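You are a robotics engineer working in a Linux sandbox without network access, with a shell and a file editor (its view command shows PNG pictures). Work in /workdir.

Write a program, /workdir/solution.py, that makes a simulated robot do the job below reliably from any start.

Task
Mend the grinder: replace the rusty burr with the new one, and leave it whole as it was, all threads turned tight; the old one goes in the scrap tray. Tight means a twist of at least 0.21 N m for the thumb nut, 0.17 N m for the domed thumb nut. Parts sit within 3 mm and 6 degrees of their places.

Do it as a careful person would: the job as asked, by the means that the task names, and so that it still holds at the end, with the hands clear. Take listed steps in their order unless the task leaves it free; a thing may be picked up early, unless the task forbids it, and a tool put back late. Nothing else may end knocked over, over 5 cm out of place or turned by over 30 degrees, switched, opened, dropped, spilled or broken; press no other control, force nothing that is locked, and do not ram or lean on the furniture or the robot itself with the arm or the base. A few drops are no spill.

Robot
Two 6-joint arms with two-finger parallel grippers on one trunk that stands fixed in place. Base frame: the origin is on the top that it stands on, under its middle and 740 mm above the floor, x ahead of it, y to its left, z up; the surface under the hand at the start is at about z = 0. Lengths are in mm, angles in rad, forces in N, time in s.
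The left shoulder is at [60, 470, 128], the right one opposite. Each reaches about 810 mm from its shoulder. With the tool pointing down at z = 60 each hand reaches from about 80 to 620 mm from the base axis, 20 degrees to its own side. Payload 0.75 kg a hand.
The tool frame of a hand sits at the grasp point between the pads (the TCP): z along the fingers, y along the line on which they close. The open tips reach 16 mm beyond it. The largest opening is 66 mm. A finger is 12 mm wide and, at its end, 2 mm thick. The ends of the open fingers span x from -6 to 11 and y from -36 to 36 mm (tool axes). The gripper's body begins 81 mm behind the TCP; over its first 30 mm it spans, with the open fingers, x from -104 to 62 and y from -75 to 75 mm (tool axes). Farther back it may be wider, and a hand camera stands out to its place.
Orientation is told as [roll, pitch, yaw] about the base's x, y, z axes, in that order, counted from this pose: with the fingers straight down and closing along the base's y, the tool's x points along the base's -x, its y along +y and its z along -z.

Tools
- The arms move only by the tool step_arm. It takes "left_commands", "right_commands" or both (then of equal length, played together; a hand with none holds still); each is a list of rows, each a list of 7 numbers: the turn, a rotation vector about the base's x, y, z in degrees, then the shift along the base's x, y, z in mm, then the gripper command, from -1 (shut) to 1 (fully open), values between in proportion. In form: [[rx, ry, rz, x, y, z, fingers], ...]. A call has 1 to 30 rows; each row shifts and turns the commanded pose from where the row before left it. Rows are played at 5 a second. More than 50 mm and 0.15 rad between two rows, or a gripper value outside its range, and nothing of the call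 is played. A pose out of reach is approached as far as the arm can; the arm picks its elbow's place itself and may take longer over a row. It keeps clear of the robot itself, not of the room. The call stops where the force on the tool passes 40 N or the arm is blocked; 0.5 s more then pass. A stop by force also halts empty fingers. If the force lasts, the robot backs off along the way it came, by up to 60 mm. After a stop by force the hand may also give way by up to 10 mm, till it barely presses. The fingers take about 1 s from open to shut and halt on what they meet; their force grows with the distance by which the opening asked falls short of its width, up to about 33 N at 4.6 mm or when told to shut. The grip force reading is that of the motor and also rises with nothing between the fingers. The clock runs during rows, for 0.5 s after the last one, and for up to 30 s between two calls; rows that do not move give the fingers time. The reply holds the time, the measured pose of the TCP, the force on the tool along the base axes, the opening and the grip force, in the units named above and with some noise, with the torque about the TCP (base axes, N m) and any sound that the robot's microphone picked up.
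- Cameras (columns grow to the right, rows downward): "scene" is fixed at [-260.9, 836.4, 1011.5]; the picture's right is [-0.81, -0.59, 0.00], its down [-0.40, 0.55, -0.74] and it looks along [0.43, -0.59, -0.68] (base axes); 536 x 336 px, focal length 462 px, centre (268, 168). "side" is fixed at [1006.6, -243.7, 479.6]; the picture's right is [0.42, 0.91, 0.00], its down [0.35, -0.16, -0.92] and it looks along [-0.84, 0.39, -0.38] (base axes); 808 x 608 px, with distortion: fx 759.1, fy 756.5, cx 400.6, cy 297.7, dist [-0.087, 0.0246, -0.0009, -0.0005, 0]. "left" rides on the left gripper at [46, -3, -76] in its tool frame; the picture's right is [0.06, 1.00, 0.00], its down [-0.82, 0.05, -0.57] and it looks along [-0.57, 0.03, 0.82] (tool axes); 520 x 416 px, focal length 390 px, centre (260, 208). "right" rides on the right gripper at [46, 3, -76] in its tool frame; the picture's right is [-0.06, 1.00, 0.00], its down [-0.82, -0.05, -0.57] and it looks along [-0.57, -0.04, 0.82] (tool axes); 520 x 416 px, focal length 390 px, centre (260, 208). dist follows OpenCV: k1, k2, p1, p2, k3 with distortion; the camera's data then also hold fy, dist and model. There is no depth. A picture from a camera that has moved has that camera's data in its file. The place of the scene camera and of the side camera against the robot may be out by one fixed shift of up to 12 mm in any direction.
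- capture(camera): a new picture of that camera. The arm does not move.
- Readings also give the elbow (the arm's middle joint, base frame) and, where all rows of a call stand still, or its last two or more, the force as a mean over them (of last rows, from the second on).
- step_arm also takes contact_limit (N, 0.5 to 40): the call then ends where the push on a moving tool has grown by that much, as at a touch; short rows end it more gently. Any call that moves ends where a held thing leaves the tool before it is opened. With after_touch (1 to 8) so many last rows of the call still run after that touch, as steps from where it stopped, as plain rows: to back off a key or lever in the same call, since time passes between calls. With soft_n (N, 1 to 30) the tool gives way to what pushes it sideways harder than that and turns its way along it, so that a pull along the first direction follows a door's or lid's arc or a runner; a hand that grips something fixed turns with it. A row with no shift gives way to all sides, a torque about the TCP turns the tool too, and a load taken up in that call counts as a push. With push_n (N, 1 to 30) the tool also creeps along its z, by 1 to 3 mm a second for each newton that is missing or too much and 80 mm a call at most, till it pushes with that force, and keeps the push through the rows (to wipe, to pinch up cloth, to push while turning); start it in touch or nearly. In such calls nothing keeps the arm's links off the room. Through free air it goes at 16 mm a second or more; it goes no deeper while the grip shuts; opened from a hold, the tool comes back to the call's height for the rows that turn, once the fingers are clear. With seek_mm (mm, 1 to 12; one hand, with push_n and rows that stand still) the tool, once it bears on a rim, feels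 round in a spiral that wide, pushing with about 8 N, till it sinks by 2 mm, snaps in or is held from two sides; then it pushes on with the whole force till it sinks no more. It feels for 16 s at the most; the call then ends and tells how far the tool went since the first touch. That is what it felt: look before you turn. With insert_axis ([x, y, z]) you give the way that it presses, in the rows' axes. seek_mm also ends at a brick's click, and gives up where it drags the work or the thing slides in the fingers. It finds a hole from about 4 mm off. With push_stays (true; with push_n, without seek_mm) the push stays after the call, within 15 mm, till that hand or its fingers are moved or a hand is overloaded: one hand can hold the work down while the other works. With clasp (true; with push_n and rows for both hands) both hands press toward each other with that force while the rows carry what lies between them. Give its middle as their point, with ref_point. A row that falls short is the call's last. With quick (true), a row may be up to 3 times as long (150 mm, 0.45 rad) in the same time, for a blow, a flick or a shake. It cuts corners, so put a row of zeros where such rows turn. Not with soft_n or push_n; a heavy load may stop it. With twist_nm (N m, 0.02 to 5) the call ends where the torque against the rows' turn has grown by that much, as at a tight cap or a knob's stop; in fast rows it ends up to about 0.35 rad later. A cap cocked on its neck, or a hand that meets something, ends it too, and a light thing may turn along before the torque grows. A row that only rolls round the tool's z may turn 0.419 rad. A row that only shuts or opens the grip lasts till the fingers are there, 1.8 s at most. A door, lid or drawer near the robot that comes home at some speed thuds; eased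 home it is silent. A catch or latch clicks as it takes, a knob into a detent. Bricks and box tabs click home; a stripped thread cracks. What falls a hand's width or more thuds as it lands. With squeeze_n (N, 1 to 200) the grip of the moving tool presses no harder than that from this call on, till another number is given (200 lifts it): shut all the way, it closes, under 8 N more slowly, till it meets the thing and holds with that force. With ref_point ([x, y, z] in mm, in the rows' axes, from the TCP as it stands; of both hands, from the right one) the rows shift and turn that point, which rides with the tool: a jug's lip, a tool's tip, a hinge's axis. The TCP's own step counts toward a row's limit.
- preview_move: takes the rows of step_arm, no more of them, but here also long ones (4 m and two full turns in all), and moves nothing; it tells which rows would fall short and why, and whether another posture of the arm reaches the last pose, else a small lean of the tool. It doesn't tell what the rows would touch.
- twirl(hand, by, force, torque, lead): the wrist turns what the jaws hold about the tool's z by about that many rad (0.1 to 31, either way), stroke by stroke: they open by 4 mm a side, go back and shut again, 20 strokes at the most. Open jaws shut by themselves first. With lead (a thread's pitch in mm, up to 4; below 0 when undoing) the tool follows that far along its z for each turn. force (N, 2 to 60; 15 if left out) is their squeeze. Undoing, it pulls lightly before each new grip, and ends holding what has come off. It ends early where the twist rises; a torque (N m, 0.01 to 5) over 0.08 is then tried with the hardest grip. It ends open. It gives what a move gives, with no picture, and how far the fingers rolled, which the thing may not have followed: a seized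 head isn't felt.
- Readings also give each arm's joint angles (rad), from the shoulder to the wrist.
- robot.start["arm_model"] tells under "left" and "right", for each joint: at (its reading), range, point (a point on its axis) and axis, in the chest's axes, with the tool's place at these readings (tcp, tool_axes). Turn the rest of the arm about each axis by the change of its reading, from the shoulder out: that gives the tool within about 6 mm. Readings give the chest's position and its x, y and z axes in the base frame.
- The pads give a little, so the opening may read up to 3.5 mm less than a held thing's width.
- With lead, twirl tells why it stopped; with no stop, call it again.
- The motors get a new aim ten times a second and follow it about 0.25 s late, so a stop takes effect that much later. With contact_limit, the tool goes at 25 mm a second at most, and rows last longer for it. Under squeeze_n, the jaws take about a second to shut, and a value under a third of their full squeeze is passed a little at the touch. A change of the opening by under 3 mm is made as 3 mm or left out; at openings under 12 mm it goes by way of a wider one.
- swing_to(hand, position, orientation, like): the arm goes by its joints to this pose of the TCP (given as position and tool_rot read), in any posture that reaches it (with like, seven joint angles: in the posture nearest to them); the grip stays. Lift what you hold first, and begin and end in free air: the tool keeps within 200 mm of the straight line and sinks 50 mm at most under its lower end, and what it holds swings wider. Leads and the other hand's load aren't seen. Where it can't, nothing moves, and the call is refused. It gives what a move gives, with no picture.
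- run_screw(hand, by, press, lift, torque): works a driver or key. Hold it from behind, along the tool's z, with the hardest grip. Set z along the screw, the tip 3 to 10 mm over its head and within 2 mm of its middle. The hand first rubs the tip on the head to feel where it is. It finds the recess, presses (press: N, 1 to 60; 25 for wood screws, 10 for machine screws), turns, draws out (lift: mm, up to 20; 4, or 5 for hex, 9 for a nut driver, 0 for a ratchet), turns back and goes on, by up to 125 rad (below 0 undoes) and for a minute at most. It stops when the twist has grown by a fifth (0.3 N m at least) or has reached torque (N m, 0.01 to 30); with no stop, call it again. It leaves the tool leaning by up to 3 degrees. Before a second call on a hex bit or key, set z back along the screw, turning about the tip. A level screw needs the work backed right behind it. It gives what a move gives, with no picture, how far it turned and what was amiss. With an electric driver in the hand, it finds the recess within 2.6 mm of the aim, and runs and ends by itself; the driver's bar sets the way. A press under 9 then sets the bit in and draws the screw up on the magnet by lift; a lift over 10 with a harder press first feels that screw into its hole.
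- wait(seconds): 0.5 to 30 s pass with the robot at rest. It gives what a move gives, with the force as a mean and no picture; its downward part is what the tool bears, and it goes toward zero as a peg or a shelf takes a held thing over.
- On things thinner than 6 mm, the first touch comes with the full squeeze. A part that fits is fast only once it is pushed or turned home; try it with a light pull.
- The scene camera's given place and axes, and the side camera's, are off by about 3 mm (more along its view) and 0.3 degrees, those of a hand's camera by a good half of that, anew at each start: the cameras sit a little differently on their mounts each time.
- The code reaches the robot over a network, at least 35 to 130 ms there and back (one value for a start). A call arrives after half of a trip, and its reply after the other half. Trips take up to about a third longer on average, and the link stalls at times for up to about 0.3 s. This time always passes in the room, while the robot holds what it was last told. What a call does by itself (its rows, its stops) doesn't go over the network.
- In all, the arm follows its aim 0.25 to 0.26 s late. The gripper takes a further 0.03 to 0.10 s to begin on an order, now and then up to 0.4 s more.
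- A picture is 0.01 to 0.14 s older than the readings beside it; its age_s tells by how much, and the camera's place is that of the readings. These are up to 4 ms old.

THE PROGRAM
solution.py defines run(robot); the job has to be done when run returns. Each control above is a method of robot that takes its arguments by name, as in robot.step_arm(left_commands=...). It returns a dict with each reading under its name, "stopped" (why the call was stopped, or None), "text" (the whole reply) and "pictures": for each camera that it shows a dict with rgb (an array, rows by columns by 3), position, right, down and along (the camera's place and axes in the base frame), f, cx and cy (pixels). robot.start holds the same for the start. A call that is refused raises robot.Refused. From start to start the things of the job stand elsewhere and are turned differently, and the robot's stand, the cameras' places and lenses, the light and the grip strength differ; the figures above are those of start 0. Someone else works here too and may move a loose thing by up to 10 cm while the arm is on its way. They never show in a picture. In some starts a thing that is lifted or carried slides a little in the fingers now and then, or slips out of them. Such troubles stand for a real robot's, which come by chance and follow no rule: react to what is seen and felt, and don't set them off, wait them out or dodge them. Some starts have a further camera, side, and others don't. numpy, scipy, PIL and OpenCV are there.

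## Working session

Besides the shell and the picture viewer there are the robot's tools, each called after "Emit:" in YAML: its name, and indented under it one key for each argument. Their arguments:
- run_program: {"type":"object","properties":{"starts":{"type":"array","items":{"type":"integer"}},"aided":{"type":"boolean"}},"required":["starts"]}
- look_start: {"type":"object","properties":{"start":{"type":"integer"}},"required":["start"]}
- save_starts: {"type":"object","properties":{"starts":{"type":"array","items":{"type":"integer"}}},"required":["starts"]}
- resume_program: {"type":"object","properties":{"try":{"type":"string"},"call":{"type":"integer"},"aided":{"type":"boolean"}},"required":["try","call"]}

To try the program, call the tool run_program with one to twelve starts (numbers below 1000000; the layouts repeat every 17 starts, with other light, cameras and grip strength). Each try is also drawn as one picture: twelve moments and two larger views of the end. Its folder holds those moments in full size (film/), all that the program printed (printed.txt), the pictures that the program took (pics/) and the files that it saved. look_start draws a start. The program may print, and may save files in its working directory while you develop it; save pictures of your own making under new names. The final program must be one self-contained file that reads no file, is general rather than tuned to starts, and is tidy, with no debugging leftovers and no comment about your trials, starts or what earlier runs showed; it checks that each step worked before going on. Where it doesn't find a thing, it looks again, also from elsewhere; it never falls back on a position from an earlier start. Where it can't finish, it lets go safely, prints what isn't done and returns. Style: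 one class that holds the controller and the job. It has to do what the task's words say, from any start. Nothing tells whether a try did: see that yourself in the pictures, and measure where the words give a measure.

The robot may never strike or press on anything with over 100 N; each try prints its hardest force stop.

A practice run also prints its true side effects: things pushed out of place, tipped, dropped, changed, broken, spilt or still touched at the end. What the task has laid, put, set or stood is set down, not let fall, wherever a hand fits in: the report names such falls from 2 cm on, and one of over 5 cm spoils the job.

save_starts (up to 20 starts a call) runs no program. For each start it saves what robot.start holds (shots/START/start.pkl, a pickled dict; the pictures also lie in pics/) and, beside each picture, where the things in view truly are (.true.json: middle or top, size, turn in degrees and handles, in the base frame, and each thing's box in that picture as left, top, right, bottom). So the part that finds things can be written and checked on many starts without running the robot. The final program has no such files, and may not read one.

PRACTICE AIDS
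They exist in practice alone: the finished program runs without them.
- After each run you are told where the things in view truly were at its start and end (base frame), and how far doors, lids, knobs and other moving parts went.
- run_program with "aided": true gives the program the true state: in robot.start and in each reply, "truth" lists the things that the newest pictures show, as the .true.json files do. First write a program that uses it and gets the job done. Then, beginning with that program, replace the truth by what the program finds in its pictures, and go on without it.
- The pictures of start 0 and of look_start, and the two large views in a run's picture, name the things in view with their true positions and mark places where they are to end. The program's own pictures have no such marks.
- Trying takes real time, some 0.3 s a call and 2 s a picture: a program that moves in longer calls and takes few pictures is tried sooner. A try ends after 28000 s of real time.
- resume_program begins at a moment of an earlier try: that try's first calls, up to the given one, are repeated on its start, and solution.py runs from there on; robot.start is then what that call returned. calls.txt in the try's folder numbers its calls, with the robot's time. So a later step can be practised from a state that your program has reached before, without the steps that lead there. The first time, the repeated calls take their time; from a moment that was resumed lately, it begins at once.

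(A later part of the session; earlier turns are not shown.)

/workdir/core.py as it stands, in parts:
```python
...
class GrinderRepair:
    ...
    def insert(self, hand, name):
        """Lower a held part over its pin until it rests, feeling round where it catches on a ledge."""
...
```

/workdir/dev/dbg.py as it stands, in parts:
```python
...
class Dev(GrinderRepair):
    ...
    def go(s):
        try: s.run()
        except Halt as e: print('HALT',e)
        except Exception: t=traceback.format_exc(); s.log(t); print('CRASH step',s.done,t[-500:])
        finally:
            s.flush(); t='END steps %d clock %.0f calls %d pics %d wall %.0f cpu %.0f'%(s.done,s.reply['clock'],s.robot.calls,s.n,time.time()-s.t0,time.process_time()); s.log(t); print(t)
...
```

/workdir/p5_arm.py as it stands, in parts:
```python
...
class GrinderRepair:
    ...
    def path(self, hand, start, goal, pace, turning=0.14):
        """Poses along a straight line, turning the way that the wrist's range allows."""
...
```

```bash
cd /workdir && cat p2_shapes.py p4_pics.py; cat dev/dbg.py dev/driver_full.py; cat l.sh e.sh m.sh build.sh
```

```text
# ---------------------------------------------------------------------------- shapes

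# How the inner side of an edge differs from its outer side, as (lightness, warmth of colour).
ANY, LIGHT, DARK, WARM, COLD = range(5)
CONTRAST = np.array([(0, 0), (1, 0), (-1, 0), (0, 1), (0, -1)], float)


def line(start, end, outward, contrast=ANY):
    return "line", contrast, np.array(start, float), np.array(end, float), np.array(outward, float)


def skylines(lines):
    """Level lines that show only where the face below them is turned away."""
    return [("skyline", *edge[1:]) for edge in lines]


def circle(radius, z, contrast=ANY, x=0, y=0):
    """A level circle; a negative radius is the rim of a hole."""
    return "circle", contrast, np.array([x, y, z], float), radius


def outline(profile, contrast=ANY, x=0, y=0):
    """The outline and sharp rims of a round body, from its (radius, z) profile, bottom first."""
    return "outline", contrast, np.array([x, y, 0.0]), np.array(profile, float)


def rectangle(half_x, half_y, z, contrast=ANY, side=1):
    corners = [(-half_x, -half_y, z), (half_x, -half_y, z), (half_x, half_y, z), (-half_x, half_y, z)]
    return [line(corners[i], corners[(i + 1) % 4], side * heading((i - 1) * np.pi / 2), contrast) for i in range(4)]


def block(half_x, half_y, low, high, x=0, y=0):
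    return "block", np.array([x, y, (low + high) / 2]), np.array([half_x, half_y, (high - low) / 2])


def drum(radius, low, high, x=0, y=0):
    return "drum", np.array([x, y, (low + high) / 2]), np.array([radius, radius, (high - low) / 2])


def trace(edge, eye, step):
    """Points along an edge as seen from the eye, with its direction and outward side at each."""
    kind, _, at, *rest = edge
    if kind == "skyline" and (eye - at) @ rest[1] > 0.05 * eye[2]:
        return np.zeros((3, 0, 3))
    if kind in ("line", "skyline"):
        count = int(np.linalg.norm(rest[0] - at) / step) + 1
        points = at + np.outer((np.arange(count) + 0.5) / count, rest[0] - at)
        return points, np.tile(unit(rest[0] - at), (count, 1)), np.tile(rest[1], (count, 1))
    if kind == "circle":
        angles = np.linspace(0, 2 * np.pi, max(10, int(2 * np.pi * abs(rest[0]) / step)), endpoint=False)
        radial = np.stack([np.cos(angles), np.sin(angles), 0 * angles], 1)
        return at + abs(rest[0]) * radial, radial[:, [1, 0, 2]] * (-1, 1, 0), np.sign(rest[0]) * radial
    profile, eye, pieces = rest[0], eye - at, []
    normals = unit(np.diff(profile, axis=0)[:, ::-1] * (1, -1))
    facing = (normals * ((0, eye[2]) - profile[:-1])).sum(1)
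    for i, (out, up) in enumerate(normals):
        if abs(facing[i]) < abs(out) * np.hypot(*eye[:2]):
            for angle in bearing(eye) + np.arccos(-facing[i] / out / np.hypot(*eye[:2])) * np.array([-1, 1]):
                axes = np.array([heading(angle), UP])
                pieces.append(trace(line(*(at + profile[i:i + 2] @ axes), (out, up) @ axes), eye, step))
        if i:
            points, along, radial = trace(circle(*profile[i], ANY, *at[:2]), eye, step)
            below, above = (normals[k, 0] * (radial @ eye) + facing[k] > 0 for k in (i - 1, i))
            keep = (below ^ above) | (below & (normals[i - 1] @ normals[i] < 0.5))
            middle = normals[i - 1] + normals[i]
            pieces.append((points[keep], along[keep], middle[0] * radial[keep] + middle[1] * UP))
    return [np.concatenate(column) for column in zip(np.zeros((3, 0, 3)), *pieces)]


def hidden(solids, points, eye):
    """Which points have one of the solids between them and the eye."""
    reach = np.linalg.norm(eye - points, axis=1)
    rays = unit(eye - points)
    rays[np.abs(rays) < 1e-9] = 1e-9
    blocked = np.zeros(len(points), bool)
    for kind, centre, half in solids:
        off = points - centre
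        a, b = (-half - off) / rays, (half - off) / rays
        enter, leave = np.minimum(a, b).max(1), np.maximum(a, b).min(1)
        if kind == "drum":
            level, middle = (rays[:, :2] ** 2).sum(1), -(off * rays)[:, :2].sum(1)
            chord = np.sqrt(np.maximum(middle ** 2 - level * ((off[:, :2] ** 2).sum(1) - half[0] ** 2), 0))
            enter, leave = np.maximum((middle - chord) / level, enter), np.minimum((middle + chord) / level, leave)
        blocked |= np.minimum(leave, reach) > np.maximum(enter, 0) + 0.3
    return blocked


def distance_to(solids, points):
    """Roughly how far each point lies outside the solids; below zero it is inside."""
    distance = np.full(len(points), np.inf)
    for kind, centre, half in solids:
        off = np.abs(points - centre)
        if kind == "drum":
            off[:, :2] = np.hypot(off[:, :1], off[:, 1:2])
        distance = np.minimum(distance, (off - half).max(1))
    return distance


def surface(solids, step=6.0):
    """Points spread over the solids' surfaces."""
    clouds = [np.zeros((0, 3))]
    for kind, centre, half in solids:
        grid = np.stack(np.meshgrid(*[np.linspace(-1, 1, int(2 * h / step) + 2) for h in half]), -1).reshape(-1, 3)
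        grid = grid[np.abs(grid).max(1) > 0.999]
        if kind == "drum":
            grid[:, :2] = unit(grid[:, :2]) * np.abs(grid[:, :2]).max(1, keepdims=True)
        clouds.append(centre + grid * half)
    return np.concatenate(clouds)


def make_shape(edges=(), solids=(), period=0.0, rests=(frame(),), **grip):
    """Edges to see a thing by, solids that it fills, the turn that leaves it the same, and how it can lie."""
    cloud = surface(solids)
    middle = (cloud.min(0) + cloud.max(0)) / 2 if solids else np.zeros(3)
    return Record(edges=edges, solids=solids, cloud=cloud, middle=middle, period=period, rests=rests,
                  size=np.linalg.norm(cloud - middle, axis=1).max(initial=0), **grip)


def finger_edges(opening):
    """The straight outlines of both fingers, in the tool's frame."""
    edges = []
    for side in (-1, 1):
        def spot(x, out, z):
            return x, side * (opening / 2 + out), z
        edges += [line(spot(-1.9, 0.2, 17.1), spot(-17.1, 4.45, -25), (-1, 0, 0)),
                  line(spot(7.0, 0.2, 17.1), spot(-1.9, 0.2, 17.1), (0, -side, 0)),
                  line(spot(8.2, 1.6, 17.1), spot(13.5, 13.9, -10), (1, 0, 0))]
    return edges


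def distance_to_hand(points, least, most):
    """How far points, in the tool's frame, lie outside the hand at openings from least to most.

    The fingers are taken as stouter than they are, the more so the farther from their tips.
    """
    x, y, up = points[:, 0], np.abs(points[:, 1]), FINGER_TIP - points[:, 2]
    fingers = np.max([y - most / 2 - 2 - 0.46 * up, least / 2 - y, x - 8.2 - 0.25 * up, -1.9 - 0.4 * up - x, -up, up - 100], 0)
    return np.minimum(fingers, distance_to(PALM, points))


FINGER_TIP = 17.0
PAD = 12.5
PALM = [block(88, 92, -200, -76, x=-21), block(24, 30, -110, -61, x=44)]
PALM_POINTS = surface(PALM, 60)

# ---------------------------------------------------------------------------- pictures

WIDEST_SLIDE = 64
LIKELY = 0.2


def develop(picture):
    """A picture as lightness and warmth of colour, whose steps a colour cast leaves alone."""
    rgb = picture["rgb"].astype(np.float32)
    layers = np.dstack([0.25 * np.sqrt(rgb.mean(2) + 4), np.log((rgb[..., 0] + 14) / (rgb[..., 2] + 14))])
    return Record(rgb=rgb, layers=cv2.GaussianBlur(layers, (0, 0), 0.8), f=picture["f"],
                  centre=np.array([picture["cx"], picture["cy"]]) - 0.5, size=np.array(rgb.shape[1::-1]),
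                  maps={}, hits={}, unexplained=np.ones(rgb.shape[:2], np.float32))


def project(view, camera, points):
    local = carry(inverse(camera), points)
    return view.f * local[..., :2] / np.maximum(local[..., 2:], 1e-3) + view.centre


def sample(image, pixels):
    pixels = pixels.astype(np.float32)
    return cv2.remap(image, pixels[..., 0], pixels[..., 1], cv2.INTER_LINEAR, borderMode=cv2.BORDER_REPLICATE)


def step_strength(steps, contrast):
    """Size of steps in (lightness, warmth), and whether they have the expected sense."""
    size = np.hypot(steps[..., 0], steps[..., 1])
    return size, ((steps * contrast).sum(-1) >= 0.25 * size * np.abs(contrast).sum(-1))


def crossings(view, seen, reach):
    """Offset and strength of the picture's edges along the normal through each model point."""
    offsets = np.arange(-reach - 2, reach + 3)
    pixels = seen.pixels[:, None] + offsets[:, None] * seen.normals[:, None]
    sideways = 1.5 * seen.normals[:, None, ::-1] * (-1, 1)
    profile = sum(sample(view.layers, pixels + k * sideways) for k in (-1, 0, 1)) / 3
    size, right_sense = step_strength(profile[:, :-2] - profile[:, 2:], CONTRAST[seen.contrast][:, None])
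    before, here, after = size[:, :-2], size[:, 1:-1], size[:, 2:]
    peak = (here >= before) & (here > after) & right_sense[:, 1:-1]
    fraction = np.clip(0.5 * (before - after) / np.minimum(before - 2 * here + after, -1e-6), -0.5, 0.5)
    return offsets[2:-2] + fraction, np.where(peak, np.clip((here - 0.03) / 0.15, 0, 1), 0)


def edge_map(view, direction, contrast):
    """How well each pixel's surroundings show an edge facing one of 16 directions."""
    if (direction, contrast) not in view.maps:
        if "slopes" not in view.maps:
            view.maps["slopes"] = [cv2.Sobel(view.layers, cv2.CV_32F, *order) / 4 for order in ((1, 0), (0, 1))]
        across, down = view.maps["slopes"]
        c, s = heading(direction * np.pi / 8)[:2].astype(np.float32)
        size, right_sense = step_strength(-c * across - s * down, CONTRAST[contrast].astype(np.float32))
        purity = size ** 2 / ((across ** 2 + down ** 2).sum(2) + 1e-6)
        score = np.clip((size - 0.04) / 0.15, 0, 1) * purity ** 4 * right_sense * view.unexplained
        score = cv2.GaussianBlur(cv2.dilate(score, np.ones((3, 3), np.uint8)), (0, 0), 1.0)
        view.maps[direction, contrast] = np.pad(score - cv2.blur(score, (25, 25)) / 2, WIDEST_SLIDE)
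    return view.maps[direction, contrast]


def slide(view, seen, reach):
    """The shift in pixels at which the model points lie best on edges, and their summed score."""
    total = np.zeros((reach + 1, reach + 1), np.float32)
    directions = np.round(bearing(seen.normals.T) * 8 / np.pi).astype(int) % 16
    for (u, v), direction, contrast in zip(np.round(seen.pixels).astype(int) + WIDEST_SLIDE - reach, directions, seen.contrast):
        total += edge_map(view, direction, contrast)[v:v + 2 * reach + 1:2, u:u + 2 * reach + 1:2]
    row, column = np.unravel_index(total.argmax(), total.shape)
    return 2.0 * np.array([column, row]) - reach, total[row, column]


def support(view, name):
    """The share of a thing's edges that the picture bears out."""
    hits = view.hits.get(name, np.zeros(0))
    return hits.sum() / (len(hits) + 4)


def missing(view, name, least=0.4):
    """Whether a thing should be plain to see in the picture, and isn't."""
    return len(view.hits.get(name, ())) >= (80 if name == "body" else 30) and support(view, name) < least


def slip(pose, size):
    """Covariance of a held thing that may have slid along the fingers or swung about the pads, by about so much."""
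    lever = np.eye(6)
    lever[:3, 3:] = np.cross(np.eye(3), pose[:3, 3] - PAD * UP).T
    return lever @ np.diag((size * np.r_[0.25, 0.1, 0.8, np.radians([0.3, 1.5, 0.3])]) ** 2) @ lever.T


import sys,pickle,os,time,glob,traceback,shutil
for k in ('OMP_NUM_THREADS','OPENBLAS_NUM_THREADS','MKL_NUM_THREADS'): os.environ[k]='1'
sys.path.insert(0,'/workdir')
from core import *
import core
cv2.setNumThreads(1)
np.set_printoptions(precision=2,suppress=True,linewidth=200)
TRUE={'body':'spice grinder body','new burr':'new burr','rusty burr':'rusty burr','ring':'grinding ring','hopper':'grinder hopper','crank':'grinder crank','first nut':'thumb nut','second nut':'thumb nut','domed nut':'domed thumb nut','tray':'scrap tray','board':'grey work board'}
def overlay(job,view,names=None,s=1.5,gamma=0.65):
    im=cv2.resize((255*(view.rgb[:,:,::-1]/255.)**gamma).astype(np.uint8),None,fx=s,fy=s,interpolation=cv2.INTER_CUBIC)
    names=names or job.known()
    if not names: return im
    seen=job.edges_in(view,names)
    if len(seen.points):
        off,st=crossings(view,seen,4); hit=(st*np.exp(-off**2/2)).sum(1)>0.25
        for p,k in zip(seen.pixels,hit): cv2.circle(im,tuple(int(round(a*16)) for a in (p+.5)*s-.5),13,(0,255,0) if k else (0,0,255),-1,cv2.LINE_AA,4)
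    return im
def snapshot(job):
    return dict(reply={k:v for k,v in job.reply.items() if k not in('pictures','text','arm_model')},things={n:(t.on,t.pose.copy(),t.known) for n,t in job.things.items()},cov=job.covariance.astype(np.float32))
def f1(v): return '['+' '.join('%.1f'%a for a in v)+']'
class Spy:
    def __init__(s,robot): s.r=robot; s.calls=0; s.truth=None; s.start=robot.start; s.Refused=robot.Refused; s.wait=0
    def call(s,name,**k):
        t=time.time(); s.calls+=1
        try: r=getattr(s.r,name)(**k)
        finally: s.wait+=time.time()-t
        if r.get('truth'): s.truth=r['truth']
        return r
    def step_arm(s,**k): s.last=k; return s.call('step_arm',**k)
    def swing_to(s,**k): return s.call('swing_to',**k)
    def capture(s,**k): return s.call('capture',**k)
class Halt(BaseException): pass
def brief(a):
    if isinstance(a,np.ndarray): return f1(a[:3,3]) if a.shape==(4,4) else f1(a) if a.ndim==1 else '..'
    if isinstance(a,float): return '%.2f'%a
    if isinstance(a,(str,int,bool,type(None))): return str(a)
    if isinstance(a,tuple): return '('+','.join(map(brief,a))+')'
    return '_'
def traced(name):
    def f(s,*a,**k):
        s.log('> %s(%s)'%(name,', '.join(map(brief,a)))); s.depth+=1
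        try: r=getattr(GrinderRepair,name)(s,*a,**k)
        except Setback as e:
            s.flush()
            if not hasattr(e,'told'): e.told=1; s.log('!! SETBACK %s'%e)
            raise
        finally: s.depth-=1
        if r is not None and not isinstance(r,Record): s.log('< %s = %s'%(name,brief(r)))
        return r
    return f
class Dev(GrinderRepair):
    limit=4500; until=None; most_setbacks=12
    def __init__(s,robot):
        s.n=0; s.depth=0; s.view=None; s.out=open('log.txt','w',buffering=1); s.t0=time.time(); s.done=0; s.setbacks=0
        for d in 'os': os.makedirs(d,exist_ok=True)
        shutil.copy('/workdir/core.py','core_used.py')
        robot=Spy(robot)
        if robot.start['clock']>1:
            key='%.1f_%.1f'%(robot.start['clock'],robot.start['left_position'][0]+robot.start['right_position'][1])
            p=sorted(glob.glob('/workdir/runs/*/ckpt_*_%s.pkl'%key))[0]; c=pickle.load(open(p,'rb'))
            super().__init__(Record(start=c['start'])); s.robot=robot; s.reply=robot.start; robot.start=c['start']; robot.calls=c['calls']
            for n,(on,pose,known) in c['things'].items(): t=s.things[n]; t.on,t.pose,t.known=on,pose,known
            s.covariance=c['cov'].astype(float)
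            for h in HANDS: s.arms[h].__dict__.update(c['arms'][h].__dict__)
            s.__dict__.update(c['more']); s.resumed=True; print('resumed',p)
        else: super().__init__(robot); s.resumed=False
        pickle.dump(dict(robot.start),open('s/start.pkl','wb'))
    def log(s,t): s.out.write('%6.1f %s%s\n'%(s.reply['clock'],' '*s.depth,t))
    def find_fingers(s,hand):
        if not s.resumed: super().find_fingers(hand)
    def fix_aim(s,hand):
        if s.resumed and not s.n_played: return
        r=s.reply; a=s.where(hand); extra=[l[:150] for l in r['text'].split('\n') if l and not l.startswith(('left_','right_','chest','clock','stops so far'))] if s.robot.calls>2 else ''
        super().fix_aim(hand); s.log('fix_aim %s T%.2f %s %s'%(f1(gap(a,s.where(hand))[:3]),r[hand+'_wrist_torque'][2],'REFUSED' if r is s.reply else s.reply['stopped'] or '',extra))
    n_played=0
    def as_view(s,hand,picture):
        s.flush()
        v=super().as_view(hand,picture); s.n+=1; v.n=s.n; v.rec=dict(n=s.n,hand=hand,picture=picture,before=snapshot(s),truth=s.robot.truth); s.view=v; v.depth=s.depth; return v
    def errors(s,v):
        out=[]
        for n,tn in TRUE.items():
            T=[t for t in v.rec['truth'] or () if t['name']==tn]
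            if T and s.things[n].known and len(v.hits.get(n,()))>8 and (n=='body' or s.things[n].on!='body' or n==getattr(s,'focus',0) ) and n!='board':
                m=s.middle(n); t=min(T,key=lambda t:np.linalg.norm(t['centre']-m)); e=m-t['centre']
                if n=='body': e=s.where(n)[:3,3]-np.r_[t['centre'][:2],90]
                if n in('body',getattr(s,'focus',0)) or np.linalg.norm(e)>3:
                    per=s.things[n].shape.period
                    out.append('%s%s'%(n,f1(e))+(' y%.1f'%np.degrees(wrap(yaw_of(s.where(n))-np.radians(t['yaw']),per)) if per else '')+(' t%.0f/%.0f'%(np.degrees(tilt_of(s.where(n))),t.get('tilt',0)) if n!='body' else ''))
        return '  ERR '+'; '.join(out) if out else ''
    def flush(s):
        v,s.view=s.view,None
        if v is None: return
        v.rec['after']=snapshot(s); pickle.dump(v.rec,open('s/%03d.pkl'%v.n,'wb'))
        im=overlay(s,v); cv2.putText(im,'%d %s t=%.0f'%(v.n,v.hand,s.reply['clock']),(5,18),0,0.6,(0,255,255),1); cv2.imwrite('o/%03d.jpg'%v.n,im,[1,90])
        e=gap(frame(),s.things[v.hand].pose)
        s.log('#%d %s arm%s%s '%(v.n,v.hand[0],f1(e[:3]),f1(np.degrees(e[3:])))+' '.join('%s:%d/%.2f'%(k.replace(' ','_'),len(a),support(v,k)) for k,a in v.hits.items() if len(a))+s.errors(v))
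    def play(s,hand,poses=(),opening=None,rest=0,**k):
        s.flush()
        s.n_played+=1
        if s.reply['clock']>s.limit: raise Halt('time')
        try: return super().play(hand,poses,opening,rest,**k)
        finally:
            r=s.reply; w=s.where(hand)
            extra=[l[:150] for l in r['text'].split('\n') if l and not l.startswith(('left','right','chest','clock','stops so far'))]
            s.log('. %s%d %s y%.0f l%.0f F%s T%.2f w%.1f%s %s'%(hand[0],len(poses)+rest,f1(w[:3,3]),np.degrees(yaw_of(w)),180-np.degrees(tilt_of(w)),f1(r[hand+'_force']),r[hand+'_wrist_torque'][2],r[hand+'_grip_width'],' '+str({a:round(float(b),2) for a,b in k.items()}) if k else '',extra or ''))
    def glide(s,hand,*goals,**k):
        r=super().glide(hand,*goals,**k); m=gap(goals[-1],s.where(hand))
        s.out.seek(s.out.tell()-1); s.out.write(' miss%s%s\n'%(f1(m[:3]),f1(np.degrees(m[3:])))); return r
    def match(s,view,name,poses,reach):
        t=time.process_time(); r=super().match(view,name,poses,reach)
        s.log('match %s n=%d reach %d %.1fs: '%(name,len(poses),reach,time.process_time()-t)+' '.join('%.2f%s'%(g.score,f1(carry(g.pose,s.things[name].shape.middle))) for g in r[:3])); return r
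    def plan(s,name,target):
        t=time.process_time(); r=super().plan(name,target)
        if r: w=s.where(name)@r[1]; s.log('plan %s %.1fs: %s yaw %.0f lean %.0f'%(name,time.process_time()-t,r[0],np.degrees(yaw_of(w)),180-np.degrees(tilt_of(w))))
        else: s.log('plan %s %.1fs: none'%(name,time.process_time()-t))
        return r
    def steps(s): return super().steps()[s.done:s.until]
    def recover(s):
        s.setbacks+=1
        if s.setbacks>s.most_setbacks: raise Halt('setbacks')
        return traced('recover')(s)
    def attempt(s,text,step,*a):
        s.flush(); s.focus=a[0] if a else None
        if s.robot.calls:
            if not text.startswith('withdraw'): s.play('left',rest=1) if not s.arms['left'].idle else s.play('right',rest=1) if not s.arms['right'].idle else None
            key='%.1f_%.1f'%(s.reply['clock'],s.reply['left_position'][0]+s.reply['right_position'][1])
            more={k:v for k,v in s.__dict__.items() if k in('keep_off','tightened','handled','done','n') or k in getattr(s,'KEEP',())}
            pickle.dump(dict(snapshot(s),start=dict(s.robot.start),arms=s.arms,more=more,calls=s.robot.calls),open('ckpt_%02d_%s.pkl'%(s.done,key),'wb'))
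        s.log('==== step %d call %d wall %.0f cpu %.0f: %s'%(s.done,s.robot.calls,time.time()-s.t0,time.process_time(),text))
        r=super().attempt(text,step,*a); s.done+=1
        return r
    def go(s):
        try: s.run()
        except Halt as e: print('HALT',e)
        except Exception: t=traceback.format_exc(); s.log(t); print('CRASH step',s.done,t[-500:])
        finally:
            s.flush(); t='END steps %d clock %.0f calls %d pics %d wall %.0f cpu %.0f'%(s.done,s.reply['clock'],s.robot.calls,s.n,time.time()-s.t0,time.process_time()); s.log(t); print(t)
for n in 'search examine view_of find_grinder find_board follow forget go_home travel approach take lift sink let_go set_down bring insert line_up catch_thread comes_free stroke_range unscrew screw_on tighten back_off put_away lower_away settle bed_down'.split():
    if hasattr(GrinderRepair,n): setattr(Dev,n,traced(n))
import sys; sys.path.insert(0,'/workdir/dev')
from dbg import *
def run(robot):
    Dev.limit=2000; Dev.most_setbacks=3
    Dev(robot).go()
#!/bin/bash
# l.sh run [from to] : log without plain moves
f=$(ls -d /workdir/runs/$1 | tail -1)/log.txt
awk -v a=${2:-0} -v b=${3:-99999} '$1+0>=a && $1+0<=b' $f | grep -vE "${X:-^ *[0-9.]+ +(\. |> travel|> go_home|> settle|> view_of|> forget|> bed_down)}" | cut -c1-${W:-200}
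#!/bin/bash
# e.sh run from to : moves and errors, compact
X="${X:-> travel|> go_home|> forget|> bed_down|> settle|stroke_range|> view_of}" W=900 /workdir/l.sh "$@" | sed -E 's/ +/ /g; s/ arm\[[^]]*\]\[[^]]*\]//; s/ (board|tray|peg):[0-9]+\/[0-9.]+//g; s/\{.squeeze_n.: ([0-9]+)[.0-9]*\}/sq\1/' | if [ -n "$K" ]; then python3 -c "
import sys,re
k='$K'.split(',')
for l in sys.stdin:
    l=re.sub(r' ([a-z_]+):\d+/[\d.]+',lambda m:m.group(0) if m.group(1) in k else '',l.rstrip())
    if 'ERR' in l:
        a,b=l.split('ERR'); l=a+'E'+';'.join(x for x in b.split(';') if x.split('[')[0].strip().replace(' ','_') in k)
    print(l)"; else cat; fi | cut -c1-${C:-160}
#!/bin/bash
# m.sh run cols scale n n n
cd /workdir; python3 - "$@" <<'P'
import sys,glob,cv2,numpy as np
d=sorted(glob.glob('runs/%s*'%sys.argv[1]))[-1]; c=int(sys.argv[2]); s=float(sys.argv[3])
ims=[cv2.resize(cv2.imread('%s/o/%03d.jpg'%(d,int(n))),None,fx=s,fy=s,interpolation=cv2.INTER_AREA) for n in sys.argv[4:]]
while len(ims)%c: ims.append(ims[0]*0)
cv2.imwrite('v/a.png',np.vstack([np.hstack(ims[r:r+c]) for r in range(0,len(ims),c)]))
P
#!/bin/bash
cd /workdir; cat p[0-9]_*.py > core.py
```

```bash
cd /workdir && cat > dev/driver_full.py <<'E'
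import sys; sys.path.insert(0,'/workdir/dev')
from dbg import *
def run(robot):
    Dev.limit=2400; Dev.most_setbacks=3
    Dev(robot).go()
E
cp dev/driver_full.py solution.py; ./build.sh; df -h /workdir | tail -1; du -sh runs
```

```text
/dev/vda        252G  6.5G   75G   9% /
3.7G	runs
```

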